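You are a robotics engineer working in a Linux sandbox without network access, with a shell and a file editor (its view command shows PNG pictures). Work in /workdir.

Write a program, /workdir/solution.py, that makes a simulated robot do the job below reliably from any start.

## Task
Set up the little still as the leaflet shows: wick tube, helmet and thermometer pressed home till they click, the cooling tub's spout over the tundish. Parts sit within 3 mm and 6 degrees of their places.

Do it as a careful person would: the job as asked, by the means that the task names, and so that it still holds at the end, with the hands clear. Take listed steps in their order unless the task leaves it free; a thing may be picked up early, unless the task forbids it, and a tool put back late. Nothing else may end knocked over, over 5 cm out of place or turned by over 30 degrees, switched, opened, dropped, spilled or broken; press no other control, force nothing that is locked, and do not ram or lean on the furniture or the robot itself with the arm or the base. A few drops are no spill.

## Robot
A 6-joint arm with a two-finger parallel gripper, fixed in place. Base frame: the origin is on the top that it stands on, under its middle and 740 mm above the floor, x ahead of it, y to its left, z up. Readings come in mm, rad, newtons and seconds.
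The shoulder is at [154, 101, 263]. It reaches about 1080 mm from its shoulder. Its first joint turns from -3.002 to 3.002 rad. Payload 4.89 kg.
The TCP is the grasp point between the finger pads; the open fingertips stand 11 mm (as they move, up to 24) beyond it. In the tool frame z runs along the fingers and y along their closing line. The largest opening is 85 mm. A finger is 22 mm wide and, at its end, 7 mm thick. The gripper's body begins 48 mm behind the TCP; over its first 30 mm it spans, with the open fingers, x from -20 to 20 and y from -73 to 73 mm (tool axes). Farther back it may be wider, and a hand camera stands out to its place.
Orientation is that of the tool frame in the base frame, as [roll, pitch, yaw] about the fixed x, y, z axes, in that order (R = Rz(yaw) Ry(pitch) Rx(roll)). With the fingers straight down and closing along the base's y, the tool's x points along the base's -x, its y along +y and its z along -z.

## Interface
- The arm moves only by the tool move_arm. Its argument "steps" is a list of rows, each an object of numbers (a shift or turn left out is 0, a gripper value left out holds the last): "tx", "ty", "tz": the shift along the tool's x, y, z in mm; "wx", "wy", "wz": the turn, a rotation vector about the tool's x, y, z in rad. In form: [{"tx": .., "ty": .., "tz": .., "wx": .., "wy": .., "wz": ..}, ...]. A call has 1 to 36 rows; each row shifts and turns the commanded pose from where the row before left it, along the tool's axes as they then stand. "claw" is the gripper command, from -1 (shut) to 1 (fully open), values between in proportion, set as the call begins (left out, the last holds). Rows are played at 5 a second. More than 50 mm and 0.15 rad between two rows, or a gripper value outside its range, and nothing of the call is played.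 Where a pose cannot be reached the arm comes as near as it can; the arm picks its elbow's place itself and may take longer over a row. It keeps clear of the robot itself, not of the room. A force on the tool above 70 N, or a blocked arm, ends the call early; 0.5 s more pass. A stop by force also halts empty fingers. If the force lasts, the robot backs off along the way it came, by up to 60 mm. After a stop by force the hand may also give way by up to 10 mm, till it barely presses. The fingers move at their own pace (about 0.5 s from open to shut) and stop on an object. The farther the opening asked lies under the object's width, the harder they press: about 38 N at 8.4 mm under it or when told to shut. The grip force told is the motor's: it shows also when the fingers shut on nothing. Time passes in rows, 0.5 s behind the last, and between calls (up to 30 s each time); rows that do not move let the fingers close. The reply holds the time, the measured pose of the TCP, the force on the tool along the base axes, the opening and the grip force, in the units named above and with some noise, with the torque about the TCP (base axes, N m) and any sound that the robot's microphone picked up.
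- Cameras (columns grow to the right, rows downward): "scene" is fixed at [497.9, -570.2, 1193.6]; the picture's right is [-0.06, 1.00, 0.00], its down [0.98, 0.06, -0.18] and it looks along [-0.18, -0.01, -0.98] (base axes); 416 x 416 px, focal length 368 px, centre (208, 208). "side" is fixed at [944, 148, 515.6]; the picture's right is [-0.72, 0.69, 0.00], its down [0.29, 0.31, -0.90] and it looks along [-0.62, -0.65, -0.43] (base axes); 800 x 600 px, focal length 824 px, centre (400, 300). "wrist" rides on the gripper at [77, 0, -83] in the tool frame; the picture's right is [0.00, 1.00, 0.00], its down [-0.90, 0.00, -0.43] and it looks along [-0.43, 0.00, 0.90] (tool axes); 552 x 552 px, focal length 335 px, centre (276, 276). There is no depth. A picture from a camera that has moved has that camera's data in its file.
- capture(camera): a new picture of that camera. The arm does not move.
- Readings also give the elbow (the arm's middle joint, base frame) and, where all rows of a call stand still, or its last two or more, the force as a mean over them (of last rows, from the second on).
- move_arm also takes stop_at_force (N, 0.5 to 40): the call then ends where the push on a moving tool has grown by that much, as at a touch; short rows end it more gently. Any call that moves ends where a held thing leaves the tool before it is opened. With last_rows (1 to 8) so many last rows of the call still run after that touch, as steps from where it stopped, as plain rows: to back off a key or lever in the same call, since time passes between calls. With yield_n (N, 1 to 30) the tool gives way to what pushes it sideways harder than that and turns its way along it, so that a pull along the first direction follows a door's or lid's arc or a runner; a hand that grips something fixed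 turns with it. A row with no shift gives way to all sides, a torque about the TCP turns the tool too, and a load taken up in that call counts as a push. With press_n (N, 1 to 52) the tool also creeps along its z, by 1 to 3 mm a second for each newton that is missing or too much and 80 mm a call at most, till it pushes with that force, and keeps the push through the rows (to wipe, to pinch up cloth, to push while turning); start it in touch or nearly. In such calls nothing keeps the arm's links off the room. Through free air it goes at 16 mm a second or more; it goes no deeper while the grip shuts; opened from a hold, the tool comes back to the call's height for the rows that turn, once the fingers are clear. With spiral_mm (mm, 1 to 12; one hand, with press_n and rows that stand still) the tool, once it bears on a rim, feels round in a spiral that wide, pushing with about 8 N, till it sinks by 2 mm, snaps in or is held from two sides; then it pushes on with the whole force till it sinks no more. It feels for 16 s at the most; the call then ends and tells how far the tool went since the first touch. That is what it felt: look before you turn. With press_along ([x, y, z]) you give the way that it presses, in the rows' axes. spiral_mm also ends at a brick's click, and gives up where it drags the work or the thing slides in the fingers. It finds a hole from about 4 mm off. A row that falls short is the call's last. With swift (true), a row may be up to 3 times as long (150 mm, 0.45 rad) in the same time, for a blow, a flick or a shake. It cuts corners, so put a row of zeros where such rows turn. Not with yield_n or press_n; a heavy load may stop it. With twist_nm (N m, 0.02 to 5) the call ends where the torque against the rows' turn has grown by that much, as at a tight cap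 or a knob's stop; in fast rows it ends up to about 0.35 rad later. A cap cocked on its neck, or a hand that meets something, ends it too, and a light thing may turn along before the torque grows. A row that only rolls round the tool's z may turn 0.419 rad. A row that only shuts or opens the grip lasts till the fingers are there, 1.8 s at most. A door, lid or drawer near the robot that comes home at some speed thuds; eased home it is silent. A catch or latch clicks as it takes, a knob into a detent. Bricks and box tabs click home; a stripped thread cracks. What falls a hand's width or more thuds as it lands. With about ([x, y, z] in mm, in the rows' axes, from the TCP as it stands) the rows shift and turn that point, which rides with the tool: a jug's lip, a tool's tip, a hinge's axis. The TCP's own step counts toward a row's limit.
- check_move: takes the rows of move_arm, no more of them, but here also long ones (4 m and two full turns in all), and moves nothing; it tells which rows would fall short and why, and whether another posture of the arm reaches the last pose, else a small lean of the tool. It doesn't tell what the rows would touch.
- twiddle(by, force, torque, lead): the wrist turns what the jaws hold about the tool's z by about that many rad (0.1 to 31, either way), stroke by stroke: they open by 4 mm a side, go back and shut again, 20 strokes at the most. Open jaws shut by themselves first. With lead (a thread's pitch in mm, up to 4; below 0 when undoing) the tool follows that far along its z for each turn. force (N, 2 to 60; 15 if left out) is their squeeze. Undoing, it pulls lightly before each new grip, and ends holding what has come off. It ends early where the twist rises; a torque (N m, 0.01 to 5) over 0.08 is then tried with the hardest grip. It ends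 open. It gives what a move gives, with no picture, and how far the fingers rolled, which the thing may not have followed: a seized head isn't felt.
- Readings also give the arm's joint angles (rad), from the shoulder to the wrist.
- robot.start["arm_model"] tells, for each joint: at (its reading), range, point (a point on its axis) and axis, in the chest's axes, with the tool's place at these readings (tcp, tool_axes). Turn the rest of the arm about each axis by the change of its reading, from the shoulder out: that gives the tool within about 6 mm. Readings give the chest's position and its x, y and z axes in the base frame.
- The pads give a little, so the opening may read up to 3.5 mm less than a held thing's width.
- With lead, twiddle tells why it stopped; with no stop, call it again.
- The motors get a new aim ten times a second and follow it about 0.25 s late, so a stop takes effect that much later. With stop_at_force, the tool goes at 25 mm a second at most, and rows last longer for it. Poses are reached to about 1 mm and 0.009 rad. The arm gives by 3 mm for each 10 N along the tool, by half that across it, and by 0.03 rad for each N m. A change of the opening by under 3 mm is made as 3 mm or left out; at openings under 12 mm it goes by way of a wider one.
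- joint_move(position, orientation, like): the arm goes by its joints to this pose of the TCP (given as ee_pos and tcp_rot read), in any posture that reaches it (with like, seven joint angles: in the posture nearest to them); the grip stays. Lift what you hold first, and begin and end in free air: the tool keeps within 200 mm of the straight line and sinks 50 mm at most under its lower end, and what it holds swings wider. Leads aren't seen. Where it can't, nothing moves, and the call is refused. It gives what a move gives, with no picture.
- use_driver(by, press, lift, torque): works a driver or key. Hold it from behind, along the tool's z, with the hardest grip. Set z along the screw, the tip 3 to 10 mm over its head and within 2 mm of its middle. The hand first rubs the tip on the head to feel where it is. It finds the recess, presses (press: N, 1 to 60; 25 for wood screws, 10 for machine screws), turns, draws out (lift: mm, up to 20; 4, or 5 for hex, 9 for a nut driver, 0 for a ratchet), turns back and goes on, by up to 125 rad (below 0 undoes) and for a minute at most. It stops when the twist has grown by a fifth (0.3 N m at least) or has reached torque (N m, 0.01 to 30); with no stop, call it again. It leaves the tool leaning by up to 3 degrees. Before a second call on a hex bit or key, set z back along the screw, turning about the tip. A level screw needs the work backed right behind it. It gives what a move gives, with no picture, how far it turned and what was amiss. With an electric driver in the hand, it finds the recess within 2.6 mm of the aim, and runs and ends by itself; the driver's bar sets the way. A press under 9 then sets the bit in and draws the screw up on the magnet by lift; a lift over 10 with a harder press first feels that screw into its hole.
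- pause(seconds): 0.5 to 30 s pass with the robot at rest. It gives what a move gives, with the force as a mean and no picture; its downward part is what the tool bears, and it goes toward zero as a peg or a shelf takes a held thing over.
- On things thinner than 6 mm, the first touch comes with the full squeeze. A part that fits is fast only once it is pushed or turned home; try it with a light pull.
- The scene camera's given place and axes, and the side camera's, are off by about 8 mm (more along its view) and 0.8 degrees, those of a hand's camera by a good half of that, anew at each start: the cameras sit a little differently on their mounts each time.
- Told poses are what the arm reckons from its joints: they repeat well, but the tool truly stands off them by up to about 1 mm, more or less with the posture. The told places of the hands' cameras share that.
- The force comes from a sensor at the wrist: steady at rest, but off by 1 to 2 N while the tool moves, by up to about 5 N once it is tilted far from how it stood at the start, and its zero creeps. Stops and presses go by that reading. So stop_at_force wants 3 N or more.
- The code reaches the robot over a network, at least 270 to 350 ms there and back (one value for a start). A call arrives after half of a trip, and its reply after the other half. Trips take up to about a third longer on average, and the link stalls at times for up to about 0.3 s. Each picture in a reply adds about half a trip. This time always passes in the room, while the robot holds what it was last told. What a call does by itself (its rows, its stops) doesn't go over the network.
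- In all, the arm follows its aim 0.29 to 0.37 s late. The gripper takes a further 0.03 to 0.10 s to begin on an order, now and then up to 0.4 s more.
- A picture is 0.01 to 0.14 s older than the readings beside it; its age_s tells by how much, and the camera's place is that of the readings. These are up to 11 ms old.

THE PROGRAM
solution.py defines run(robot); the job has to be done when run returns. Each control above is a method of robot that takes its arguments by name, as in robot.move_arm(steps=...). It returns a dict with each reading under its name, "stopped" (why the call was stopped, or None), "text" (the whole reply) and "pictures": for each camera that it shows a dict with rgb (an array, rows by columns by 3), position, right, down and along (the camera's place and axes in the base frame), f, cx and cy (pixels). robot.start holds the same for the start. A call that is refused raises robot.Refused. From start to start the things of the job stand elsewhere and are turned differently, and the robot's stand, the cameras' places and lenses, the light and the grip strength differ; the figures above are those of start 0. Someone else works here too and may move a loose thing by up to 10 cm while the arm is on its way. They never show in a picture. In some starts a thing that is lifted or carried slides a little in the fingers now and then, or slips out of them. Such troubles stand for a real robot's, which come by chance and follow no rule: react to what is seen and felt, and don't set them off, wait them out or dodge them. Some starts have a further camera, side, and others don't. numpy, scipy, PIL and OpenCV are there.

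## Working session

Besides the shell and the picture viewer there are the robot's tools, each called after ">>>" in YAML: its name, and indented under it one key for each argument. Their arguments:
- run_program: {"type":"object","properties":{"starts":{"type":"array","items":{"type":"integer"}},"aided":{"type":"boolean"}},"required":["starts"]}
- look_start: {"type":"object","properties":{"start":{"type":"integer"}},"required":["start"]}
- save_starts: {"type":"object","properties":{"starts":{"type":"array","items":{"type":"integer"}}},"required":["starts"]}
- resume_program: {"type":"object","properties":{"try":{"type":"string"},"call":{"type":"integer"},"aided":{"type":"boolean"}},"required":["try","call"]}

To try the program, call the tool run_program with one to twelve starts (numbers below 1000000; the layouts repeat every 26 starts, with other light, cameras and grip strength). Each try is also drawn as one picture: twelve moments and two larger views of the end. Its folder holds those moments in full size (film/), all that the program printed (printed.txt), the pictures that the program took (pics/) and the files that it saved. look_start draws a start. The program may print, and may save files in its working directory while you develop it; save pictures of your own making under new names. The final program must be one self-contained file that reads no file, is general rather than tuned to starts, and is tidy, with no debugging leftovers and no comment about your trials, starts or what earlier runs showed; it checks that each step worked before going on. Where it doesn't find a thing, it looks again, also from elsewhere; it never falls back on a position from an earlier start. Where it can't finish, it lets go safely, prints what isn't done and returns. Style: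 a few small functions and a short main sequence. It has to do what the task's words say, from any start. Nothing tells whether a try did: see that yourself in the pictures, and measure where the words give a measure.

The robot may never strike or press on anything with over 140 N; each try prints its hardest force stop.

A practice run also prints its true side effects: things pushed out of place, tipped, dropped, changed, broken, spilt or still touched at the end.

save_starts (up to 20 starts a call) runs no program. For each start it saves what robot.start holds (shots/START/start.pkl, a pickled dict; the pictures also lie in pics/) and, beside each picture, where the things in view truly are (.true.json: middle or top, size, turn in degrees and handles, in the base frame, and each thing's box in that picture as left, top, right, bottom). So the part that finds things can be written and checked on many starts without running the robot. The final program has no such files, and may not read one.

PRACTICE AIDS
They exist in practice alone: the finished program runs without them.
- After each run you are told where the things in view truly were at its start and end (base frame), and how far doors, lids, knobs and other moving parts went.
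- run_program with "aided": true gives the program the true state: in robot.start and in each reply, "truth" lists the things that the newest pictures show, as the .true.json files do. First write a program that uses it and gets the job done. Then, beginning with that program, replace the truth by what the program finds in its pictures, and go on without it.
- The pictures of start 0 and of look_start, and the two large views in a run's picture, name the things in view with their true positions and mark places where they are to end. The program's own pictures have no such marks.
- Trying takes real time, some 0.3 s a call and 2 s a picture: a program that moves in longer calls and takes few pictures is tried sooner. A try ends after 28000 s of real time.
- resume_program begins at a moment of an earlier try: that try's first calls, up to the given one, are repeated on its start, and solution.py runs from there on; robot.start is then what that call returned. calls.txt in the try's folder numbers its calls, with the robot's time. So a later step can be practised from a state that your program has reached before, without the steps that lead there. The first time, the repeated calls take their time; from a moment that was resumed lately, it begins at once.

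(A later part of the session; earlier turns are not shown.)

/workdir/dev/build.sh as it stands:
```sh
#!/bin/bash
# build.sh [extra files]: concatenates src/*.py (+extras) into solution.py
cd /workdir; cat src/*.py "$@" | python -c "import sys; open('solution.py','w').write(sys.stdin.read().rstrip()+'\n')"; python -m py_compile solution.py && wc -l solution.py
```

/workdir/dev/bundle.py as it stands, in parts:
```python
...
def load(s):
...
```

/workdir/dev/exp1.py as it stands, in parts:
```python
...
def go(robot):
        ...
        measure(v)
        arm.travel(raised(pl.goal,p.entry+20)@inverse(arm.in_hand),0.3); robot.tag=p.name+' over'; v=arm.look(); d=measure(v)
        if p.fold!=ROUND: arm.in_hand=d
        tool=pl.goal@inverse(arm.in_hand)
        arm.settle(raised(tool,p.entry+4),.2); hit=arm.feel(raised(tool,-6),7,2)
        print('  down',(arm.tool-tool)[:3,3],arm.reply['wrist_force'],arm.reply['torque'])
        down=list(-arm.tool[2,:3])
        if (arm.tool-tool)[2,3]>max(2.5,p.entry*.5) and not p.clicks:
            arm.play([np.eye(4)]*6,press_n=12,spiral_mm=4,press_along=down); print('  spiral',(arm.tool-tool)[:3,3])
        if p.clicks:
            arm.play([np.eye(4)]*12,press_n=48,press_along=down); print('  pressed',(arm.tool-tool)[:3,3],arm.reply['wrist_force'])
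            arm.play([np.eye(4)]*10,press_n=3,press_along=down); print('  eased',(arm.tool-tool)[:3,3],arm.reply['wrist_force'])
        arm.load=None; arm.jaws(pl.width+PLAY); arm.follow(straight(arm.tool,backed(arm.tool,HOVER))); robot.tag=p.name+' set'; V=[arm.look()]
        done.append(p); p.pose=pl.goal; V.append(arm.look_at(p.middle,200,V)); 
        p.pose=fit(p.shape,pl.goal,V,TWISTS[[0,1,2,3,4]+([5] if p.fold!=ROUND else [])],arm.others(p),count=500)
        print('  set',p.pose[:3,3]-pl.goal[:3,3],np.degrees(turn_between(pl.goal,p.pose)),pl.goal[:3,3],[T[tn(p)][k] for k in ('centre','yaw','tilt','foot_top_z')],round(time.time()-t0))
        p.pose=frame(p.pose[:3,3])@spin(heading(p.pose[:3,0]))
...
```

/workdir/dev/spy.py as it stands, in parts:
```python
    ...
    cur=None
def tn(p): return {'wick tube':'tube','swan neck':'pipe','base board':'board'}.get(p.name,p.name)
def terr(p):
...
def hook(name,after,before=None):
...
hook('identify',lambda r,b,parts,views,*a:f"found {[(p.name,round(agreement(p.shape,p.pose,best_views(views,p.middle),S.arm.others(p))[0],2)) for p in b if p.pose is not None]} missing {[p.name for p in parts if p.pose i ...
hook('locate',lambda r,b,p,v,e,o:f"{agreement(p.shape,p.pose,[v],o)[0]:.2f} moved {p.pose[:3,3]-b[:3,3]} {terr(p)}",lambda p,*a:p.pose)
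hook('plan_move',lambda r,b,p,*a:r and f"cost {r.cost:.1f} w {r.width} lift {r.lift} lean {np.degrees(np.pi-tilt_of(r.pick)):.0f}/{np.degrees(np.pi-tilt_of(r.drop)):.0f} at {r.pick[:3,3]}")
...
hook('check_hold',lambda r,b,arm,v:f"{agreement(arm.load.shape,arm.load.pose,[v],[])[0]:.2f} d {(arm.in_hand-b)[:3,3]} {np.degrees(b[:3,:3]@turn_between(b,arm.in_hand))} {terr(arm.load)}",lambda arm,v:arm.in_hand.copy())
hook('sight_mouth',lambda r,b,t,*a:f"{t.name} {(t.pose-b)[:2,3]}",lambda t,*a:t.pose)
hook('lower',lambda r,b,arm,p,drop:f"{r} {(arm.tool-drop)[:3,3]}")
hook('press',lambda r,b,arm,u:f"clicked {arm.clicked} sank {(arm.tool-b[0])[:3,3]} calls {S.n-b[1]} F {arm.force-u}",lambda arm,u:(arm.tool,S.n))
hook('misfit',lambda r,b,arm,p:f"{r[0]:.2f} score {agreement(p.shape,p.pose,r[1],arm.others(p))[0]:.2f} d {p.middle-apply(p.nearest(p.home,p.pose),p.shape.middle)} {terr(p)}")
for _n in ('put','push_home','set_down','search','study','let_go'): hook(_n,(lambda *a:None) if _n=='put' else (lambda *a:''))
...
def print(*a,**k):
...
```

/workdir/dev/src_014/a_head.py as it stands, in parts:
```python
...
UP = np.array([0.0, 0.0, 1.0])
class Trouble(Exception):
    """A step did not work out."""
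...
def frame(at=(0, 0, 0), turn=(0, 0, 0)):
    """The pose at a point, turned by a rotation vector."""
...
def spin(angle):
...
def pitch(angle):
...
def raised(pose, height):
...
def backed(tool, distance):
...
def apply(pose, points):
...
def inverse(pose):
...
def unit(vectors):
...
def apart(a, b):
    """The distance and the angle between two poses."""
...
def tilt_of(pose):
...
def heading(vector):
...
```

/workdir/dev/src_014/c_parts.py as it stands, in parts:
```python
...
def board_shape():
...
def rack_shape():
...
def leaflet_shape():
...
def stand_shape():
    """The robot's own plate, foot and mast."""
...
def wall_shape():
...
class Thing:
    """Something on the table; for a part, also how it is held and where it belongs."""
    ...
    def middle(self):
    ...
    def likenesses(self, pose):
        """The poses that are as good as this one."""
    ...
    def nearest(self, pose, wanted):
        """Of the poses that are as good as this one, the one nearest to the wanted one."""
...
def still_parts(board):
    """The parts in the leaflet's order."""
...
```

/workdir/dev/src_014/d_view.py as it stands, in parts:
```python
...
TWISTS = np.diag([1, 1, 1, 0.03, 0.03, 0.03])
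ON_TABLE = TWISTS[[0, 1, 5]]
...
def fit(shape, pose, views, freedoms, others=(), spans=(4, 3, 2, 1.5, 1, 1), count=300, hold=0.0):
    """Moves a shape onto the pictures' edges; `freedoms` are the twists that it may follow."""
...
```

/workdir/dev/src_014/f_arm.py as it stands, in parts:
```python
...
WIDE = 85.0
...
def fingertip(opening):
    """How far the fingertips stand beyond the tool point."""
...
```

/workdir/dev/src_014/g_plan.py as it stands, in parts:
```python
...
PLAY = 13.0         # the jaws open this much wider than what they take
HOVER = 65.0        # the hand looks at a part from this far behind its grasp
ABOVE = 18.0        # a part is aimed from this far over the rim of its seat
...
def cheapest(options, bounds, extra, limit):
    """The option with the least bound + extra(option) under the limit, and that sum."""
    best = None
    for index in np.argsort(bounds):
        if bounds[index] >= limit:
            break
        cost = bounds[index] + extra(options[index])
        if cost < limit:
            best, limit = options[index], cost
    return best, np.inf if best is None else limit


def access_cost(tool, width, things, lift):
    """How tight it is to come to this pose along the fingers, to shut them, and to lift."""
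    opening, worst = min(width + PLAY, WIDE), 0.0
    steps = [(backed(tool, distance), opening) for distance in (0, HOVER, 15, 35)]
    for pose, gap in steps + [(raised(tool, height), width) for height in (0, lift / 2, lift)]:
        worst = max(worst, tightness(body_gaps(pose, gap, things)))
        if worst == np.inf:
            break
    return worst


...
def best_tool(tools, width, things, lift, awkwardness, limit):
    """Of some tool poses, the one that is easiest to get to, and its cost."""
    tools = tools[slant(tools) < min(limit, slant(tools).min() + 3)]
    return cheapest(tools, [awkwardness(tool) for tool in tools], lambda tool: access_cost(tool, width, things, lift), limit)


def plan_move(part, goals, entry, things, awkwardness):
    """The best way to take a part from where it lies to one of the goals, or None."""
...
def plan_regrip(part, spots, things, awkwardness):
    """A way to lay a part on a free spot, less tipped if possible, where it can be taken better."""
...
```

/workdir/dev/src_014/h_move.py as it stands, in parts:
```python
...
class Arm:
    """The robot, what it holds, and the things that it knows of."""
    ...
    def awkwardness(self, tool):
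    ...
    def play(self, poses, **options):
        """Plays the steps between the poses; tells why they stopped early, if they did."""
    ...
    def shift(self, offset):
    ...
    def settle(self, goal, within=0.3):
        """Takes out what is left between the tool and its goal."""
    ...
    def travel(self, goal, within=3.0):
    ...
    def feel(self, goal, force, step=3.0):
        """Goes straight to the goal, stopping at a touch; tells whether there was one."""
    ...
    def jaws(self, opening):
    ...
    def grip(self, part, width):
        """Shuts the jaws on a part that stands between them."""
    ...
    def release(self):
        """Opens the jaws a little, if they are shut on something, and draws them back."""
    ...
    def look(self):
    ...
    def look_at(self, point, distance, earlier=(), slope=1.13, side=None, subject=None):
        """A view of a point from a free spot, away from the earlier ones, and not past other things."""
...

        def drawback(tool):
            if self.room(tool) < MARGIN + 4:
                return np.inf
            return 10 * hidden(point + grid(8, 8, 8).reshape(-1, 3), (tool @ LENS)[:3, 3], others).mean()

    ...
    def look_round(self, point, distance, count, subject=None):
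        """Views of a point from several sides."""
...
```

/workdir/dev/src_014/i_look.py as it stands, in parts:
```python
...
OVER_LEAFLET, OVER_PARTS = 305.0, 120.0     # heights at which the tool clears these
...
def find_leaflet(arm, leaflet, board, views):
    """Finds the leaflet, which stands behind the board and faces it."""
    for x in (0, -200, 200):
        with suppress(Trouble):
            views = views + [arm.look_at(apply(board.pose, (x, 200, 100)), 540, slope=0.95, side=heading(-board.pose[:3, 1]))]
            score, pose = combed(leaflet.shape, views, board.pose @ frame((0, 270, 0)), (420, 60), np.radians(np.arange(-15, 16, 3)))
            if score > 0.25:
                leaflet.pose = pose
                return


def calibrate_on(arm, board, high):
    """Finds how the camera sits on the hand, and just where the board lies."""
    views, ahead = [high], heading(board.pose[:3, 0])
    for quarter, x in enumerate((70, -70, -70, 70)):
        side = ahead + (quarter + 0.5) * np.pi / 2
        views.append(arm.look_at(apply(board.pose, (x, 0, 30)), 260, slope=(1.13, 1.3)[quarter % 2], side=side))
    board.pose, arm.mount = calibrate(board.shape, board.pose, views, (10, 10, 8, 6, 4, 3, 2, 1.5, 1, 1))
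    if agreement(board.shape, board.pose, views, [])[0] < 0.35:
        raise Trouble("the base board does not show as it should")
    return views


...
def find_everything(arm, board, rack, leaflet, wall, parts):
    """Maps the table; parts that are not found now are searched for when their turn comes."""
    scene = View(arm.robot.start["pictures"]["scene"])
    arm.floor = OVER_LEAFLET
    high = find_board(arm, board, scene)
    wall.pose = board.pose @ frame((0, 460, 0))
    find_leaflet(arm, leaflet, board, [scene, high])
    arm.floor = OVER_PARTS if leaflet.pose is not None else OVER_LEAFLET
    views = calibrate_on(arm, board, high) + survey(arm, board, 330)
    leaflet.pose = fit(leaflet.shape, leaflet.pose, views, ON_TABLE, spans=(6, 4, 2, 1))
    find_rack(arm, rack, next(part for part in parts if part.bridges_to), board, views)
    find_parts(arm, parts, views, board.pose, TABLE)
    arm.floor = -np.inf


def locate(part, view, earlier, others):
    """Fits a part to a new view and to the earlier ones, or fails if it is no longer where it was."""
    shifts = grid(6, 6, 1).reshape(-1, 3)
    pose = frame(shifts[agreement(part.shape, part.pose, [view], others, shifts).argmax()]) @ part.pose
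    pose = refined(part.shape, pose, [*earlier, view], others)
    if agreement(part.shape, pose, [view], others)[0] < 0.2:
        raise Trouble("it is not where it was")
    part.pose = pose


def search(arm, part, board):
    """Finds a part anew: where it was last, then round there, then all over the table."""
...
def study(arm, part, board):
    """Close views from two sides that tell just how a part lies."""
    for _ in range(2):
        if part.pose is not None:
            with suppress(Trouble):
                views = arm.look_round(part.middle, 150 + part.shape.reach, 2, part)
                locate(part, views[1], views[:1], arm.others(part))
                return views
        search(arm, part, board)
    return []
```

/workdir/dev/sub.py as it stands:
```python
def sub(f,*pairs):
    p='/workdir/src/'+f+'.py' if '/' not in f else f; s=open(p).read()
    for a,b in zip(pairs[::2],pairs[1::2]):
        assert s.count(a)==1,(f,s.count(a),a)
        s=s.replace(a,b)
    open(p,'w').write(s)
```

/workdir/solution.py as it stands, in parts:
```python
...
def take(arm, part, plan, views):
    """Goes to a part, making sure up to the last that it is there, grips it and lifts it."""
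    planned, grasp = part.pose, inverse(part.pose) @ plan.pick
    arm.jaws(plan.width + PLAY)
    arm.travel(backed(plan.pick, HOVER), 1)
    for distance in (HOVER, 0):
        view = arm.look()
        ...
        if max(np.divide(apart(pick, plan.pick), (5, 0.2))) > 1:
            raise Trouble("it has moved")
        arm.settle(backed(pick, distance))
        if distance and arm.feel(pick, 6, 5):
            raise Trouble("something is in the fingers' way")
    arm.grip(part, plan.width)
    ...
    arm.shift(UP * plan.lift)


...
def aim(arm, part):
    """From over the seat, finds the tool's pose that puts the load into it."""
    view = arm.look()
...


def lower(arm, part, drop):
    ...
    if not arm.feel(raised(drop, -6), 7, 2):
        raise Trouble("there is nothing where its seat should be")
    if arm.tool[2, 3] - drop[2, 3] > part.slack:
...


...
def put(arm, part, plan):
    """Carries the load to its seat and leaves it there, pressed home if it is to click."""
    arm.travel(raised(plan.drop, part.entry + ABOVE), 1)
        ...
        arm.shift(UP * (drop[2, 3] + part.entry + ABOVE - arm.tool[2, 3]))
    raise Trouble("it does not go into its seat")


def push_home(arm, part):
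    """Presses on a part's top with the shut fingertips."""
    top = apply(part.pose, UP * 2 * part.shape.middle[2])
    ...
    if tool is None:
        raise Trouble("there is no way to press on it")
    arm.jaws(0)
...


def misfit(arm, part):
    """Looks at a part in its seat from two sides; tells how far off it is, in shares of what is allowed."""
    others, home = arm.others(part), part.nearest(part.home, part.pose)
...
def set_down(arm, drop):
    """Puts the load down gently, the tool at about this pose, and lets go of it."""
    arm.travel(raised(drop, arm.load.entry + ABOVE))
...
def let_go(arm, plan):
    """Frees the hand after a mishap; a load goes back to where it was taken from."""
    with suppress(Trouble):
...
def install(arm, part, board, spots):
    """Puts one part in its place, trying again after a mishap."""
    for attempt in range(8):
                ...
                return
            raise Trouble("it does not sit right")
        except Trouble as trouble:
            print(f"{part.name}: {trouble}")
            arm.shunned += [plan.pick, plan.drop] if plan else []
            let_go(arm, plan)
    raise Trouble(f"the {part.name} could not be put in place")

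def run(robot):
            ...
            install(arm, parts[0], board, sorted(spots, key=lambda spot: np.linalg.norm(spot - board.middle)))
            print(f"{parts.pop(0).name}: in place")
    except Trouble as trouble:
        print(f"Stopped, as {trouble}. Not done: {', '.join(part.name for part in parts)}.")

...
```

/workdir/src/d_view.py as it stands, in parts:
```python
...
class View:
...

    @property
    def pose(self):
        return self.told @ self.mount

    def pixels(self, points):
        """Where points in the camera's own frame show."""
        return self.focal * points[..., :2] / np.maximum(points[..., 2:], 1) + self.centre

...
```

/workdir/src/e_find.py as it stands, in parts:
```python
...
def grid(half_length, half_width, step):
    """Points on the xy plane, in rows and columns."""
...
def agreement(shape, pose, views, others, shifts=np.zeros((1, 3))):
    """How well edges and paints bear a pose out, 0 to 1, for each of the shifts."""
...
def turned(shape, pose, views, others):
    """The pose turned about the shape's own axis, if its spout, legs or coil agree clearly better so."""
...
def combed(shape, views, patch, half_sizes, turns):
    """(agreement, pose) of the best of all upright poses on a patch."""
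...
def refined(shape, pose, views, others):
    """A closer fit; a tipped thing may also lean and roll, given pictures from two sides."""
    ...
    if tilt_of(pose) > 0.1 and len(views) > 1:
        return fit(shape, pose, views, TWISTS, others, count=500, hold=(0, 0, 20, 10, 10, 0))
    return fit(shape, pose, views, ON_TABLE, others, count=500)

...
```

```bash
cd /workdir; export OMP_NUM_THREADS=1 OPENBLAS_NUM_THREADS=1; cat > src/j_job.py <<'E'
# ---------------------------------------------------------------- putting the still together

def take(arm, part, plan):
    """Goes to a part, making sure up to the last that it is there, grips it and lifts it."""
    planned, grasp, views = part.pose, inverse(part.pose) @ plan.pick, []
    arm.jaws(plan.width + PLAY)
    arm.travel(backed(plan.pick, HOVER), 1)
    for distance in (HOVER, 0):
        views.append(arm.look())
        locate(part, views, arm.others(part))
        pick = part.nearest(part.pose, planned) @ grasp
        if max(np.divide(apart(pick, plan.pick), (6, 0.2))) > 1:
            raise Trouble("it has moved")
        arm.settle(backed(pick, distance))
        if distance and arm.feel(pick, 6, 5):
            raise Trouble("something is in the fingers' way")
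    arm.grip(part, plan.width)
    arm.in_hand[1, 3] = (inverse(pick) @ part.pose)[1, 3]
    arm.shift(UP * plan.lift)


def check_hold(arm, view):
    """Measures how the load has slid or swung between the pads, if it shows well enough."""
    part, tool = arm.load, arm.tool
    across, closing, along = tool[:3, :3].T
    down = unit(closing * closing[2] - UP)
    lever = part.middle - apply(tool, (0, 0, fingertip(arm.opening) - 8))
    turns = [0.03 * np.r_[np.cross(axis, lever), axis] for axis in (closing, across, along)]
    freedoms = np.array([np.r_[way, 0, 0, 0] for way in (down, np.cross(down, closing), closing)] + turns)
    poses = [fit(part.shape, frame(slide * down) @ part.pose, [view], freedoms, spans=(6, 4, 3, 2, 1.5, 1, 1), count=500,
                 hold=(10, 400, 400, 40, 200, 200)) for slide in (0, 3, 6)]
    scores = [agreement(part.shape, pose, [view], [])[0] - 0.02 * k for k, pose in enumerate(poses)]
    if max(scores) > 0.15:
        part.pose = poses[np.argmax(scores)]
        arm.in_hand = inverse(tool) @ part.pose


def arm_error(arm, view, board):
    """The shift by which the board shows off its place: the arm's own error in this posture."""
    return fit(board.shape, board.pose, [view], ON_TABLE[:2], arm.others(board), count=900, hold=10) @ inverse(board.pose)


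def sighted(arm, thing, mouth, radius, views, error=np.eye(4)):
    """A copy of a thing, shifted so that the portion round its mouth suits the views."""
    portion = thing.shape.portion(lambda points: np.linalg.norm(points - mouth, axis=1) < radius)
    return replace(thing, pose=fit(portion, error @ thing.pose, views, ON_TABLE[:2], arm.others(thing), count=400, hold=20))


def aim(arm, part, board):
    """From over the seat, finds the tool's pose that puts the load into it."""
    view = arm.look()
    check_hold(arm, view)
    error, far = arm_error(arm, view, board), part.bridges_to
    seen = replace(part, base=sighted(arm, part.base, part.seat + UP * part.entry, 22 + part.shape.half[1], [view], error),
                   bridges_to=far and sighted(arm, far, far.crown, 25, [view], error))
    return part.nearest(seen.home, part.pose) @ inverse(arm.in_hand)


def lower(arm, part, drop):
    """Feels the load down into its seat, down a chamfer or round a spiral if need be; tells whether it is in."""
    arm.settle(raised(drop, part.entry + 4), 0.2)
    if not arm.feel(raised(drop, -6), 7, 2):
        raise Trouble("there is nothing where its seat should be")
    for feeling in ({}, {"spiral_mm": 4}):
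        if arm.tool[2, 3] - drop[2, 3] > part.slack:
            arm.play([np.eye(4)] * 9, press_n=12, press_along=[float(-z) for z in arm.tool[2, :3]], **feeling)
    return arm.tool[2, 3] - drop[2, 3] <= part.slack


def press(arm, unloaded):
    """Pushes straight down, harder and harder, till it clicks."""
    for _ in range(14):
        push = arm.force - unloaded
        if arm.clicked or push[2] > 52:
            break
        arm.shift((*0.08 * push[:2], -2.2))


def ease(arm, unloaded):
    """Gives way till the hand hardly presses any more."""
    for _ in range(5):
        push = arm.force - unloaded
        if push[2] < 6 and np.linalg.norm(push[:2]) < 2.5:
            break
        arm.shift((*0.1 * push[:2], 0.15 * max(push[2] - 2, 0)))


def put(arm, part, plan, board):
    """Carries the load to its seat and leaves it there, pressed home if it is to click."""
    arm.travel(raised(plan.drop, part.entry + ABOVE), 1)
    for _ in range(3):
        drop = aim(arm, part, board)
        unloaded, arm.heard = arm.force, ""
        seated = lower(arm, part, drop)
        if seated and part.clicks:
            press(arm, unloaded)
        ease(arm, unloaded)
        if seated and (not part.clicks or arm.clicked or arm.tool[2, 3] - drop[2, 3] < part.slack / 2):
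            part.pose = drop @ arm.in_hand
            return arm.release()
        arm.shift(UP * (drop[2, 3] + part.entry + ABOVE - arm.tool[2, 3]))
    raise Trouble("it does not go into its seat")


def push_home(arm, part):
    """Presses on a part's top with the shut fingertips."""
    top = apply(part.pose, part.crown)
    tools = [frame(top) @ spin(turn) @ pitch(np.pi) @ frame((0, 0, -fingertip(0))) for turn in np.radians(np.arange(0, 360, 15))]
    tool, _ = best_tool(np.array(tools), 0, arm.others(part), 25, arm.awkwardness, 40)
    if tool is None:
        raise Trouble("there is no way to press on it")
    arm.jaws(0)
    arm.travel(raised(tool, 25), 0.3)
    unloaded = arm.force
    if arm.feel(raised(tool, -5), 7, 2):
        press(arm, unloaded)
        ease(arm, unloaded)
    arm.shift(UP * HOVER)
    arm.jaws(WIDE)


def misfit(arm, part, board):
    """Looks at a part in its seat from two sides; tells how far off it is, in shares of what is allowed."""
    others, home = arm.others(part), part.nearest(part.home, part.pose)
    views = [arm.look()]
    views.append(arm.look_at(apply(home, part.shape.middle), 140 + part.shape.reach, views, subject=part))
    for view in views:
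        view.told = inverse(arm_error(arm, view, board)) @ view.told
    part.pose = fit(part.shape, turned(part.shape, home, views, others), views, TWISTS, others, count=500, hold=(3, 3, 10, 10, 10, 3))
    if agreement(part.shape, part.pose, views, others)[0] < 0.2:
        return np.inf, views
    home = part.nearest(part.home, part.pose)
    x, y, z = part.middle - apply(home, part.shape.middle)
    return max(np.hypot(x, y) / 3, z / 3, apart(part.pose, home)[1] / 0.085), views


def note_seated(arm, part, views):
    """Notes a seated part as upright and at its seat's height, with its mouth where the views show it."""
    x, y, _ = apply(part.pose, part.crown)
    part.pose = frame((x, y, part.home[2, 3])) @ spin(heading(part.pose[:3, 0]))
    part.pose = sighted(arm, part, part.crown, 12 + 1.2 * part.shape.half[1], views).pose


def set_down(arm, drop):
    """Puts the load down gently, the tool at about this pose, and lets go of it."""
    arm.travel(raised(drop, arm.load.entry + ABOVE))
    arm.feel(raised(drop, -6), 6, 2)
    arm.release()


def let_go(arm, plan):
    """Frees the hand after a mishap; a load goes back to where it was taken from."""
    with suppress(Trouble):
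        if arm.load:
            set_down(arm, plan.pick)
            return
    with suppress(Trouble):
        if arm.load:
            arm.feel(raised(arm.tool, -arm.tool[2, 3]), 6)
        arm.release()


def install(arm, part, board, spots):
    """Puts one part in its place, trying again after a mishap."""
    for attempt in range(8):
        plan = None
        try:
            if attempt or part.pose is None or tilt_of(part.pose) > 0.1:
                study(arm, part, board)
            plan = plan_move(part, part.likenesses(part.home), part.entry, arm.others(part), arm.awkwardness)
            if plan is None:
                plan = plan_regrip(part, spots, arm.others(part), arm.awkwardness)
                take(arm, part, plan)
                set_down(arm, plan.drop)
                continue
            take(arm, part, plan)
            put(arm, part, plan, board)
            if part.clicks and not arm.clicked:
                push_home(arm, part)
            off, views = misfit(arm, part, board)
            if arm.clicked if part.clicks else off < 1 + 0.15 * attempt:
                return note_seated(arm, part, views)
            raise Trouble("it does not sit right")
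        except Trouble as trouble:
            print(f"{part.name}: {trouble}")
            arm.shunned += [plan.pick, plan.drop] if plan else []
            let_go(arm, plan)
    raise Trouble(f"the {part.name} could not be put in place")


def run(robot):
    board, rack = Thing("base board", board_shape(), top=16), Thing("rack", rack_shape(), top=8)
    leaflet, wall = Thing("leaflet", leaflet_shape()), Thing("wall", wall_shape())
    parts = still_parts(board)
    arm = Arm(robot, [*parts, board, rack, leaflet, wall, Thing("stand", stand_shape(), pose=np.eye(4))])
    try:
        find_everything(arm, board, rack, leaflet, wall, parts)
        spots = [part.middle * (1, 1, 0) for part in parts if part.pose is not None]
        while parts:
            install(arm, parts[0], board, sorted(spots, key=lambda spot: np.linalg.norm(spot - board.middle)))
            print(f"{parts.pop(0).name}: in place")
    except Trouble as trouble:
        print(f"Stopped, as {trouble}. Not done: {', '.join(part.name for part in parts)}.")

E
cat > /tmp/e.py <<'E'
exec(open('/workdir/dev/sub.py').read())
sub('c_parts','''    @property
    def home(self):''','''    @property
    def crown(self):
        """The top of its axis, in its own frame."""
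        return UP * (self.shape.middle[2] + self.shape.half[2])

    @property
    def home(self):''')
sub('i_look',
'''def locate(part, view, earlier, others):
    """Fits a part to a new view and to the earlier ones, or fails if it is no longer where it was."""
    shifts = grid(6, 6, 1).reshape(-1, 3)
    pose = frame(shifts[agreement(part.shape, part.pose, [view], others, shifts).argmax()]) @ part.pose
    pose = refined(part.shape, pose, [*earlier, view], others)
    if agreement(part.shape, pose, [view], others)[0] < 0.2:''','''def locate(part, views, others):
    """Fits a part to some views, or fails if the last one doesn't show it about where it was."""
    shifts = grid(6, 6, 1).reshape(-1, 3)
    scores = agreement(part.shape, part.pose, views, others, shifts) - 0.015 * np.linalg.norm(shifts, axis=1)
    pose = refined(part.shape, frame(shifts[scores.argmax()]) @ part.pose, views, others)
    if agreement(part.shape, pose, views[-1:], others)[0] < 0.2:''',
'''    """Close views from two sides that tell just how a part lies."""''','''    """Finds just how a part lies, by close views from two sides."""''',
'''                views = arm.look_round(part.middle, 150 + part.shape.reach, 2, part)
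                locate(part, views[1], views[:1], arm.others(part))
                return views
        search(arm, part, board)
    return []
''','''                return locate(part, arm.look_round(part.middle, 150 + part.shape.reach, 2, part), arm.others(part))
        search(arm, part, board)
''',
'''    leaflet.pose = fit(leaflet.shape, leaflet.pose, views, ON_TABLE, spans=(6, 4, 2, 1))
''','''    leaflet.pose = fit(leaflet.shape, leaflet.pose, views, ON_TABLE, spans=(6, 4, 2, 1))
''',
'''    arm.floor = OVER_PARTS if leaflet.pose is not None else OVER_LEAFLET
''','''    arm.floor = OVER_PARTS
''',
'''                leaflet.pose = pose
                return
''','''                leaflet.pose = pose
                return
    raise Trouble("the leaflet is not in sight")
''')
sub('e_find','''count=500, hold=(0, 0, 20, 10, 10, 0))
    return fit(shape, pose, views, ON_TABLE, others, count=500)''','''count=500, hold=(3, 3, 20, 10, 10, 3))
    return fit(shape, pose, views, ON_TABLE, others, count=500, hold=3)''')
sub('g_plan',
'''    """The option with the least bound + extra(option) under the limit, and that sum."""''','''    """The option with the least bound + extra(option, what is left of the limit), and that sum."""''',
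'''extra(options[index])''','''extra(options[index], limit - bounds[index])''',
'''def access_cost(tool, width, things, lift):''','''def access_cost(tool, width, things, lift, limit):''',
'''        if worst == np.inf:''','''        if worst >= limit:''',
'''    return cheapest(tools, [awkwardness(tool) for tool in tools], lambda tool: access_cost(tool, width, things, lift), limit)''',
'''    bounds = [awkwardness(tool) for tool in tools]
    return cheapest(tools, bounds, lambda tool, left: access_cost(tool, width, things, lift, left), limit)''')
sub('h_move','def drawback(tool):','def drawback(tool, _):')
sub('/workdir/dev/spy.py',
'''hook('locate',lambda r,b,p,v,e,o:f"{agreement(p.shape,p.pose,[v],o)[0]:.2f}''','''hook('locate',lambda r,b,p,v,o:f"{agreement(p.shape,p.pose,v[-1:],o)[0]:.2f}''',
'''hook('sight_mouth',lambda r,b,t,*a:f"{t.name} {(t.pose-b)[:2,3]}",lambda t,*a:t.pose)''','''hook('sighted',lambda r,b,arm,t,m,rad,v,e=np.eye(4):f"{t.name} {e[:2,3]} + {(r.pose-t.pose-e)[:2,3]}")''',
'''hook('lower',lambda r,b,arm,p,drop:f"{r} {(arm.tool-drop)[:3,3]}")''','''hook('lower',lambda r,b,arm,p,drop:f"{r} {(arm.tool-drop)[:3,3]} F {arm.force-b}",lambda arm,*a:arm.force)''',
'''lambda r,b,arm,p:f"{r[0]:.2f} score''','''lambda r,b,arm,p,bo:f"{r[0]:.2f} score''')
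E
python /tmp/e.py; dev/build.sh dev/spy.py; cat dev/plan1.py | head -40
```

```text
1739 solution.py
exec(open('/workdir/dev/bundle.py').read())
np.set_printoptions(precision=1,suppress=True,linewidth=200,legacy='1.25')
board=Thing('board',board_shape(),top=16); parts=still_parts(board); rack=Thing('rack',rack_shape(),top=8); leaf=Thing('leaflet',leaflet_shape()); stand=Thing('stand',stand_shape(),pose=np.eye(4)); wall=Thing('wall',wall_shape())
class R: pass
def tipped(p,t,turn):
    way=min(rests(p.shape),key=lambda r:abs(np.degrees(tilt_of(r))-t['tilt']))
    return frame([*t['centre'][:2],max(0,t['foot_top_z'][0])])@spin(turn)@way
for s in map(int,sys.argv[1:]):
    T={t['name'].split()[-1]:t for f in glob.glob(f'shots/{s}/pics/*.true.json') for t in json.load(open(f))['things']}
    if 'pipe' not in T: print(s,'no pipe'); continue
    r=R(); r.start=pickle.load(open(f'shots/{s}/start.pkl','rb')); arm=Arm(r,parts+[board,rack,leaf,stand,wall])
    for n,p in zip(NAMES,parts):
        t=T.get(tname(n)); p.pose=None if t is None else tipped(p,t,np.radians(t['yaw'])) if t['tilt'] else truepose(n,t)
    rack.pose=raised(parts[10].pose,-39.5); board.pose=rack.pose@frame((-226.4,-73,0)); wall.pose=board.pose@frame((0,460,0))
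    leaf.pose=frame([*T['leaflet']['centre'][:2],0])@spin(np.radians(T['leaflet']['yaw'])) if 'leaflet' in T else board.pose@frame((-280,290,0))
    out=[]; spots=sorted([p.middle*(1,1,0) for p in parts if p.pose is not None],key=lambda q:np.linalg.norm(q-board.middle)); at=toolof(r.start)
    for p in parts:
        for k in range(3):
            if p.pose is None: break
            t0=time.time(); th=arm.others(p); pl=plan_move(p,p.likenesses(p.home),p.entry,th,arm.awkwardness); re=pl is None
            if re:
                try: pl=plan_regrip(p,spots,th,arm.awkwardness)
                except Trouble: out.append(f'{p.name[:4]} NONE {time.time()-t0:.0f}s'); break
            t1=time.time(); arm.opening=pl.width+PLAY; r0=find_route(at,backed(pl.pick,HOVER),arm.room)
            arm.load,arm.in_hand,arm.opening=p,inverse(pl.pick)@p.pose,pl.width
            r1=find_route(raised(pl.pick,pl.lift),raised(pl.drop,p.entry+ABOVE),arm.room); arm.load=None
            tl=np.degrees(tilt_of(p.pose)); p.pose=pl.drop@arm.in_hand; at=backed(pl.drop,HOVER)
            if re or tl>3 or pl.cost>14 or r0 is None or r1 is None or time.time()-t0>15: out.append(f"{p.name[:4]} t{tl:.0f}{'->%d'%np.degrees(tilt_of(p.pose)) if re else ''} c{pl.cost:.0f} {np.degrees(np.pi-tilt_of(pl.pick)):.0f}/{np.degrees(np.pi-tilt_of(pl.drop)):.0f} {'X0' if r0 is None else ''}{'X1' if r1 is None else ''} {t1-t0:.0f}+{time.time()-t1:.0f}s")
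            if not re: break
        p.pose=p.home
    print(s,' | '.join(out),flush=True)
```

```bash
cd /workdir; cat > /tmp/e.py <<'E'
exec(open('/workdir/dev/sub.py').read())
s=open('src/i_look.py').read()
a=s.index("    for x in (0, -200, 200):"); b=s.index("def calibrate_on")
s=s[:a]+'''    behind, turns = board.pose @ frame((0, 270, 0)), np.radians(np.arange(-15, 16, 3))
    for x in (0, -200, 200):
        with suppress(Trouble):
            views.append(arm.look_at(apply(board.pose, (x, 200, 100)), 540, slope=0.95, side=heading(-board.pose[:3, 1])))
        score, pose = combed(leaflet.shape, views, behind, (420, 60), turns)
        if score > 0.25:
            break
    leaflet.pose = pose


'''+s[b:]
open('src/i_look.py','w').write(s)
E
python /tmp/e.py; dev/build.sh dev/spy.py
```

```text
1739 solution.py
```

>>> run_program:
  starts: [32,8,10,23]
  aided: true

```text
start 32: the program ran to its end; ended at 1325 s after 601 calls; force stops 0; side effects: none; picture: runs/015_start32/film.png
truly, at the start (base frame, mm): spirit burner middle [294.0, -829.0, 16.0], turned -149.0 degrees; iron trivet middle [431.0, -629.0, 35.0], turned -39.0 degrees; copper boiler middle [254.0, -728.0, 36.0], turned -82.0 degrees; mash sieve middle [425.0, -894.0, 16.0], turned -15.0 degrees; sample flask middle [407.0, -320.0, 22.0], turned -123.0 degrees; enamel tundish middle [465.0, -211.0, 16.0], turned -88.0 degrees; cooling tub middle [420.0, -111.0, 34.0], turned -125.0 degrees; copper worm middle [375.0, -251.0, 42.0], turned -68.0 degrees; swan neck pipe middle [230.0, -201.0, 53.0], turned 90.0 degrees; brass wick tube middle [123.0, -293.0, 10.0], turned 33.0 degrees; copper helmet middle [409.0, -780.0, 35.0], turned 137.0 degrees; still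 thermometer middle [484.0, -382.0, 12.0], turned 131.0 degrees; leaflet middle [-12.0, -823.0, 133.0], turned 93.0 degrees
truly, at the end (base frame, mm): spirit burner middle [291.0, -581.0, 32.0], turned -149.0 degrees; iron trivet middle [290.0, -580.0, 51.0], turned -30.0 degrees; copper boiler middle [291.0, -581.0, 116.0], turned -86.0 degrees; mash sieve middle [290.0, -581.0, 149.0], turned 14.0 degrees; sample flask middle [350.0, -421.0, 38.0], turned -92.0 degrees; enamel tundish middle [351.0, -421.0, 62.0], turned -164.0 degrees; cooling tub middle [308.0, -419.0, 126.0], turned 94.0 degrees; copper worm middle [290.0, -420.0, 138.0], turned -102.0 degrees; swan neck pipe middle [230.0, -201.0, 53.0], turned 90.0 degrees; brass wick tube middle [291.0, -581.0, 52.0], turned 64.0 degrees; copper helmet middle [291.0, -581.0, 177.0], turned 98.0 degrees; still thermometer middle [484.0, -382.0, 12.0], turned 131.0 degrees
helmet: it is not where it was
worm: there is no spot to look from
worm: there is no spot to look from
worm: there is no spot to look from
worm: there is no spot to look from
worm: there is no spot to look from
worm: there is no spot to look from
worm: there is no spot to look from
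worm: there is no spot to look from
Stopped, as the worm could not be put in place. Not done: worm, swan neck, thermometer.

start 8: the program ran to its end; ended at 3512 s after 1276 calls; force stops 0; side effects: none; picture: runs/015_start8/film.png
truly, at the start (base frame, mm): spirit burner middle [186.0, -636.0, 16.0], turned -70.0 degrees; iron trivet middle [240.0, -846.0, 35.0], turned -59.0 degrees; copper boiler middle [283.0, -696.0, 36.0], turned 93.0 degrees; mash sieve middle [447.0, -438.0, 16.0], turned -158.0 degrees; sample flask middle [377.0, -204.0, 22.0], turned -124.0 degrees; enamel tundish middle [224.0, -306.0, 10.0], turned -178.0 degrees; cooling tub middle [478.0, -282.0, 34.0], turned -21.0 degrees; copper worm middle [257.0, -191.0, 28.0], turned -80.0 degrees; swan neck pipe middle [229.0, -151.0, 53.0], turned 90.0 degrees; brass wick tube middle [505.0, -46.0, 10.0], turned -85.0 degrees; copper helmet middle [455.0, -622.0, 35.0], turned 178.0 degrees; still thermometer middle [215.0, -437.0, 9.0], turned -137.0 degrees
truly, at the end (base frame, mm): spirit burner middle [289.0, -530.0, 32.0], turned -55.0 degrees; iron trivet middle [289.0, -529.0, 51.0], turned -30.0 degrees; copper boiler middle [290.0, -528.0, 116.0], turned 108.0 degrees; mash sieve middle [289.0, -529.0, 149.0], turned 157.0 degrees; sample flask middle [349.0, -369.0, 38.0], turned -139.0 degrees; enamel tundish middle [349.0, -370.0, 62.0], turned -103.0 degrees; cooling tub middle [307.0, -370.0, 126.0], turned 89.0 degrees; copper worm middle [-31.0, -479.0, 21.0], turned -90.0 degrees; swan neck pipe middle [227.0, -151.0, 53.0], turned 91.0 degrees; brass wick tube middle [289.0, -530.0, 52.0], turned -139.0 degrees; copper helmet middle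 [290.0, -528.0, 177.0], turned 165.0 degrees; still thermometer middle [215.0, -437.0, 9.0], turned -137.0 degrees; leaflet middle [14.0, -709.0, 133.0], turned 99.0 degrees
burner: it is not where it was
worm: there is no spot to look from
worm: it is nowhere in sight
worm: it is nowhere in sight
worm: it is nowhere in sight
worm: it is nowhere in sight
worm: it is nowhere in sight
worm: it is nowhere in sight
worm: it is nowhere in sight
Stopped, as the worm could not be put in place. Not done: worm, swan neck, thermometer.

start 10: the program ran to its end; ended at 1842 s after 815 calls; force stops 0; side effects: none; picture: runs/015_start10/film.png
truly, at the start (base frame, mm): spirit burner middle [426.0, -457.0, 16.0], turned 50.0 degrees; iron trivet middle [390.0, -630.0, 35.0], turned -102.0 degrees; copper boiler middle [262.0, -935.0, 36.0], turned 15.0 degrees; mash sieve middle [421.0, -343.0, 16.0], turned 139.0 degrees; sample flask middle [403.0, -530.0, 22.0], turned -106.0 degrees; enamel tundish middle [401.0, -129.0, 16.0], turned 58.0 degrees; cooling tub middle [385.0, -261.0, 34.0], turned -84.0 degrees; copper worm middle [-1.0, -382.0, 42.0], turned 22.0 degrees; swan neck pipe middle [180.0, -201.0, 53.0], turned 90.0 degrees; brass wick tube middle [284.0, -186.0, 8.0], turned -88.0 degrees; copper helmet middle [451.0, -837.0, 35.0], turned -54.0 degrees; still thermometer middle [376.0, -46.0, 12.0], turned -67.0 degrees
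truly, at the end (base frame, mm): spirit burner middle [240.0, -580.0, 32.0], turned 16.0 degrees; iron trivet middle [240.0, -580.0, 51.0], turned -150.0 degrees; copper boiler middle [240.0, -579.0, 116.0], turned 105.0 degrees; mash sieve middle [239.0, -578.0, 149.0], turned 24.0 degrees; sample flask middle [300.0, -420.0, 38.0], turned -78.0 degrees; enamel tundish middle [300.0, -420.0, 62.0], turned 30.0 degrees; cooling tub middle [256.0, -419.0, 126.0], turned 91.0 degrees; copper worm middle [236.0, -420.0, 138.0], turned 45.0 degrees; swan neck pipe middle [180.0, -201.0, 53.0], turned 90.0 degrees; brass wick tube middle [239.0, -579.0, 52.0], turned -16.0 degrees; copper helmet middle [240.0, -579.0, 177.0], turned -38.0 degrees; still thermometer middle [376.0, -46.0, 12.0], turned -67.0 degrees
wick tube: there is no spot to look from
wick tube: it does not sit right
wick tube: it does not sit right
worm: there is no spot to look from
worm: there is no spot to look from
worm: there is no spot to look from
worm: there is no spot to look from
worm: there is no spot to look from
worm: there is no spot to look from
worm: there is no spot to look from
worm: there is no spot to look from
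Stopped, as the worm could not be put in place. Not done: worm, swan neck, thermometer.

start 23: the program ran to its end; ended at 1266 s after 554 calls; force stops 0; side effects: none; picture: runs/015_start23/film.png
truly, at the start (base frame, mm): spirit burner middle [441.0, -754.0, 16.0], turned 95.0 degrees; iron trivet middle [274.0, -919.0, 35.0], turned 42.0 degrees; copper boiler middle [229.0, -692.0, 36.0], turned 46.0 degrees; mash sieve middle [495.0, -450.0, 16.0], turned 126.0 degrees; sample flask middle [499.0, -351.0, 22.0], turned 63.0 degrees; enamel tundish middle [284.0, -96.0, 24.0], turned -123.0 degrees; cooling tub middle [430.0, -210.0, 34.0], turned -53.0 degrees; copper worm middle [136.0, -344.0, 42.0], turned 8.0 degrees; swan neck pipe middle [229.0, -151.0, 53.0], turned 90.0 degrees; brass wick tube middle [194.0, -317.0, 10.0], turned -110.0 degrees; copper helmet middle [514.0, -556.0, 35.0], turned -154.0 degrees; still thermometer middle [181.0, -397.0, 12.0], turned -98.0 degrees
truly, at the end (base frame, mm): spirit burner middle [289.0, -530.0, 32.0], turned 82.0 degrees; iron trivet middle [290.0, -531.0, 51.0], turned 90.0 degrees; copper boiler middle [289.0, -531.0, 116.0], turned 60.0 degrees; mash sieve middle [289.0, -531.0, 149.0], turned 110.0 degrees; sample flask middle [349.0, -371.0, 38.0], turned 47.0 degrees; enamel tundish middle [349.0, -371.0, 62.0], turned -107.0 degrees; cooling tub middle [306.0, -370.0, 126.0], turned 90.0 degrees; copper worm middle [290.0, -367.0, 138.0], turned 39.0 degrees; swan neck pipe middle [229.0, -151.0, 53.0], turned 90.0 degrees; brass wick tube middle [289.0, -530.0, 52.0], turned 41.0 degrees; copper helmet middle [289.0, -531.0, 177.0], turned -173.0 degrees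; still thermometer middle [181.0, -397.0, 12.0], turned -98.0 degrees; leaflet middle [16.0, -735.0, 133.0], turned 93.0 degrees
worm: there is no spot to look from
worm: there is no spot to look from
worm: there is no spot to look from
worm: there is no spot to look from
worm: there is no spot to look from
worm: it is not where it was
worm: there is no spot to look from
worm: there is no spot to look from
Stopped, as the worm could not be put in place. Not done: worm, swan neck, thermometer.
```

```bash
cd /workdir; cat > dev/tr.sh <<'E'
#!/bin/bash
# tr.sh run part-regex : trace lines of those parts
awk -v pat="$2" '/ == /{on=($0~pat)} on' /workdir/runs/$1/trace.txt | cut -c1-${3:-170}
E
chmod +x dev/tr.sh; dev/tr.sh 015_start8 'worm' | head -40; echo; dev/tr.sh 015_start10 wick; for s in 32 8 10 23; do tail -1 runs/015_start$s/trace.txt; done
```

```text
#377 == worm 858.1
#382   locate 0.42 moved [ 0.  -0.3  0.2] err [-0.1 -0.1  0.4] tilt 90.1/90
#382   study 
#382   plan_move cost 11.1 w 20.4 lift 89 lean 46/45 at [ 303.  -184.4   41.7]
#386   locate 0.40 moved [-0.2  0.4  0. ] err [-0.2  0.1  0.4] tilt 90.1/90
#392   locate 0.48 moved [ 0.2  0.1 -0. ] err [-0.1  0.3  0.3] tilt 90.2/90
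#398   take width 19.6 F [ 1.3 -1.3 -0.5]
#405   check_hold 0.05 d [0. 0. 0.] [0. 0. 0.] err [ 22.6   5.8 -10.9] tilt 0.2/51
#405   sighted tub [-0.3  0.1] + [-0.1 -0. ]
#411    MOVE worm:lower<put ['press_n'] wrist_force: [1.5, -0.7, 8.1] | gripper_width: 19.2
#412    MOVE worm:lower<put ['press_n', 'spiral_mm'] wrist_force: [1.7, -1.1, 2.1] | gripper_width: 19.6 | the tool went since the first touch: [0.7, 0.2, -18.1] | stoppe
#412   lower True [ 1.  -0.4  2.5] F [ 0.5 -0.7  2.3]
#413    MOVE worm:jaws<release<put ['claw'] wrist_force: [1.3, -1.1, 1.3] | gripper_width: 32.8 | heard: thud, thud
#415   misfit TROUBLE there is no spot to look from
#415 PRINT worm: there is no spot to look from
#416   let_go 
#420   locate TROUBLE it is not where it was
#429   identify found [] missing ['worm'] 9s
#436   identify found [] missing ['worm']
#442   identify found [] missing ['worm']
#450   identify found [] missing ['worm']
#456   identify found [] missing ['worm']
#465   identify found [] missing ['worm']
#485   survey 10
#485   identify found [] missing ['worm'] 14s
#491   identify found [] missing ['worm']
#499   identify found [] missing ['worm']
#507   identify found [] missing ['worm']
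#515   identify found [] missing ['worm']
#522   identify found [] missing ['worm']
#549   survey 10
#549   identify found [] missing ['worm'] 11s
#557   identify found [] missing ['worm']
#564   identify found [] missing ['worm']
#570   identify found [] missing ['worm']
#577   identify found [] missing ['worm']
#577   search TROUBLE it is nowhere in sight
#577   study TROUBLE it is nowhere in sight
#577 PRINT worm: it is nowhere in sight
#578   let_go 

#77 == wick tube 232.1
#82   locate 0.62 moved [-0.4  0.6 -0.4] err [-1.3  0.8 -0.4] tilt 89.2/90
#82   study 
#82   plan_move cost 19.9 w 16 lift 17 lean 29/60 at [ 294.3 -184.8   27.9]
#82   plan_move cost 7.1 w 16 lift 14 lean 0/0 at [ 424.9 -455.9   33.1] 10s
#82   plan_move cost 9.9 w 16 lift 17 lean 14/25 at [ 288.7 -185.    30.2]
#82   plan_move cost 12.2 w 16 lift 14 lean 35/15 at [ 438.5 -455.9   27.9] 21s
#82   plan_regrip  33s
#85   locate 0.65 moved [-0.  -0.3  0. ] err [-1.3  0.4 -0.4] tilt 89.2/90
#91   locate 0.69 moved [0.1 0.1 0.2] err [-1.3  0.5 -0.2] tilt 89.0/90
#97   take width 15.7 F [ 0.   0.6 -1. ]
#102   set_down 
#106   locate 0.23 moved [-0.2  1.1 -0.4] err [-1.3  0.9  0.4] tilt 49.2/47
#106   study 
#106   plan_move cost 11.5 w 16 lift 14 lean 34/15 at [ 439.  -455.1   28.9] 24s
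#109   locate 0.66 moved [ 0.2 -1.   0. ] err [-1.1 -0.1  0.4] tilt 49.2/47
#115   locate 0.72 moved [ 0.  -0.  -0.4] err [-1.1 -0.1  0.1] tilt 48.4/47
#121   take width 15.7 F [-0.3  2.  -1. ]
#125   check_hold 0.59 d [-0.3 -0.  -0.6] [ 0.  -0.3  0. ] err [-0.9 -0.4  0.7] tilt 0.3/1
#125   sighted burner [ 0.1 -0.5] + [ 0.2 -0. ]
#130   lower True [-0.4 -0.1  1.8] F [-0.2  0.   1.4]
#135    MOVE wick tube:follow<shift<press<put [] wrist_force: [-1.2, 6.7, 24.7] | gripper_width: 15.7 | heard: snap
#135   press clicked True sank [-0.3  0.3 -1.1] calls 5 F [-1.3  7.1 26. ]
#143   misfit TROUBLE there is no spot to look from
#143 PRINT wick tube: there is no spot to look from
#144   let_go 
#148   locate 0.70 moved [0.1 1.3 0. ] err [-0.1  1.2 -0.5] tilt 0.0/0
#148   study 
#148   plan_move cost 8.8 w 16 lift 26 lean 0/0 at [ 239.9 -579.8   75.1] 22s
#151   locate 0.69 moved [0.1 0.  0. ] err [-0.   1.3 -0.5] tilt 0.0/0
#157   locate 0.69 moved [-0.2  0.   0. ] err [-0.2  1.3 -0.5] tilt 0.0/0
#163   take width 15.7 F [-0.3  0.  -2.4]
#166    TRUTH MOVED burner [240.0, -581.0, 32.0] [240.0, -581.0, 55.0] 0
#166   check_hold 0.40 d [ 0.  -0.1  0. ] [0. 0. 0.] err [-0.9  0.  -0.2] tilt 0.0/0
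#166   sighted burner [-0.3  0.8] + [-0.5  0. ]
#171   lower True [-0.1 -0.2 -0.1] F [0.2 0.  2. ]
#184   press clicked False sank [ 0.3 -0.4 -4.3] calls 13 F [ 1.2  6.4 56. ]
#209   press clicked False sank [ 0.1 -0.5 -0.4] calls 11 F [-1.6  7.6 54.9]
#216   push_home 
#217    TRUTH MOVED burner [240.0, -581.0, 55.0] [240.0, -579.0, 32.0] 0
#219   misfit 0.45 score 0.77 d [ 0.2  1.3 -0.1] err [-0.3 -0.3 -0.6] tilt 0.2/0
#219 PRINT wick tube: it does not sit right
#220   let_go 
#224   locate 0.40 moved [-0.9 -0.   0. ] err [-1.2 -0.3 -0.6] tilt 0.2/0
#224   study 
#224   plan_move cost 10.8 w 16 lift 26 lean 0/0 at [ 238.9 -579.3   74.9] 28s
#227   locate 0.63 moved [1.2 0.5 0. ] err [ 0.   0.1 -0.6] tilt 0.2/0
#233   locate 0.72 moved [-0.1 -0.   0. ] err [-0.1  0.1 -0.6] tilt 0.2/0
#239   take width 15.7 F [-0.1  0.1 -2.3]
#241    TRUTH MOVED burner [240.0, -579.0, 32.0] [239.0, -581.0, 55.0] 0
#241   check_hold 0.63 d [-0.   0.  -0.1] [ 0.  -0.2 -0. ] err [ 0.3  0.8 -0.6] tilt 0.1/0
#241   sighted burner [0.1 0.1] + [0.1 0.1]
#246   lower True [-0.3  0.  -0.1] F [ 0.5 -0.2  1.9]
#259   press clicked False sank [ 0.3 -0.2 -4.2] calls 13 F [-1.6  6.8 55.1]
#284   press clicked False sank [ 0.  -0.2 -0.3] calls 11 F [-0.3  6.1 54.4]
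#291   push_home 
#292    TRUTH MOVED burner [239.0, -581.0, 55.0] [240.0, -579.0, 32.0] 0
#294   misfit 0.55 score 0.76 d [-0.2  1.6  0.3] err [-0.7  0.  -0.2] tilt 0.1/0
#294 PRINT wick tube: it does not sit right
#295   let_go 
#299   locate 0.76 moved [-0.8  0.5  0. ] err [-1.4  0.5 -0.2] tilt 0.1/0
#299   study 
#299   plan_move cost 9.8 w 16 lift 26 lean 0/0 at [ 238.5 -578.5   75.4] 24s
#302   locate 0.72 moved [-0.2 -0.4  0. ] err [-1.6  0.1 -0.2] tilt 0.1/0
#308   locate 0.68 moved [-0.  0.  0.] err [-1.6  0.1 -0.2] tilt 0.1/0
#314   take width 16.0 F [ 0.7  0.2 -1.5]
#317    TRUTH MOVED burner [240.0, -579.0, 32.0] [240.0, -581.0, 54.0] 1
#317   check_hold 0.29 d [ 0.  -0.  -0.1] [0. 0. 0.] err [-0.1  0.2 -0.1] tilt 0.1/1
#317   sighted burner [-0.7  0.1] + [0.1 0. ]
#322   lower True [0.1 0.1 0.3] F [-0.3  0.3  1.1]
#335   press clicked False sank [ 0.4 -0.4 -5. ] calls 13 F [ 0.6  5.1 54.5]
#340    MOVE wick tube:follow<shift<ease<put [] wrist_force: [-0.1, -2.0, 7.7] | gripper_width: 16.0 | heard: pop
#341    MOVE wick tube:jaws<release<put ['claw'] wrist_force: [0.4, -0.3, -1.1] | gripper_width: 29.6 | heard: snap
#343    TRUTH MOVED burner [240.0, -581.0, 54.0] [240.0, -580.0, 32.0] 0
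#345   misfit 0.52 score 0.74 d [-0.4  1.5 -0.2] err [ 0.2 -0.1 -0.7] tilt 0.3/0
#345   sighted wick tube [0. 0.] + [-0.  0.]
#345 PRINT wick tube: in place
#601 END 1325.2 184.539029376
#1276 END 3511.7 644.83348896
#815 END 1841.9 316.613800644
#554 END 1265.6 188.609980088
```

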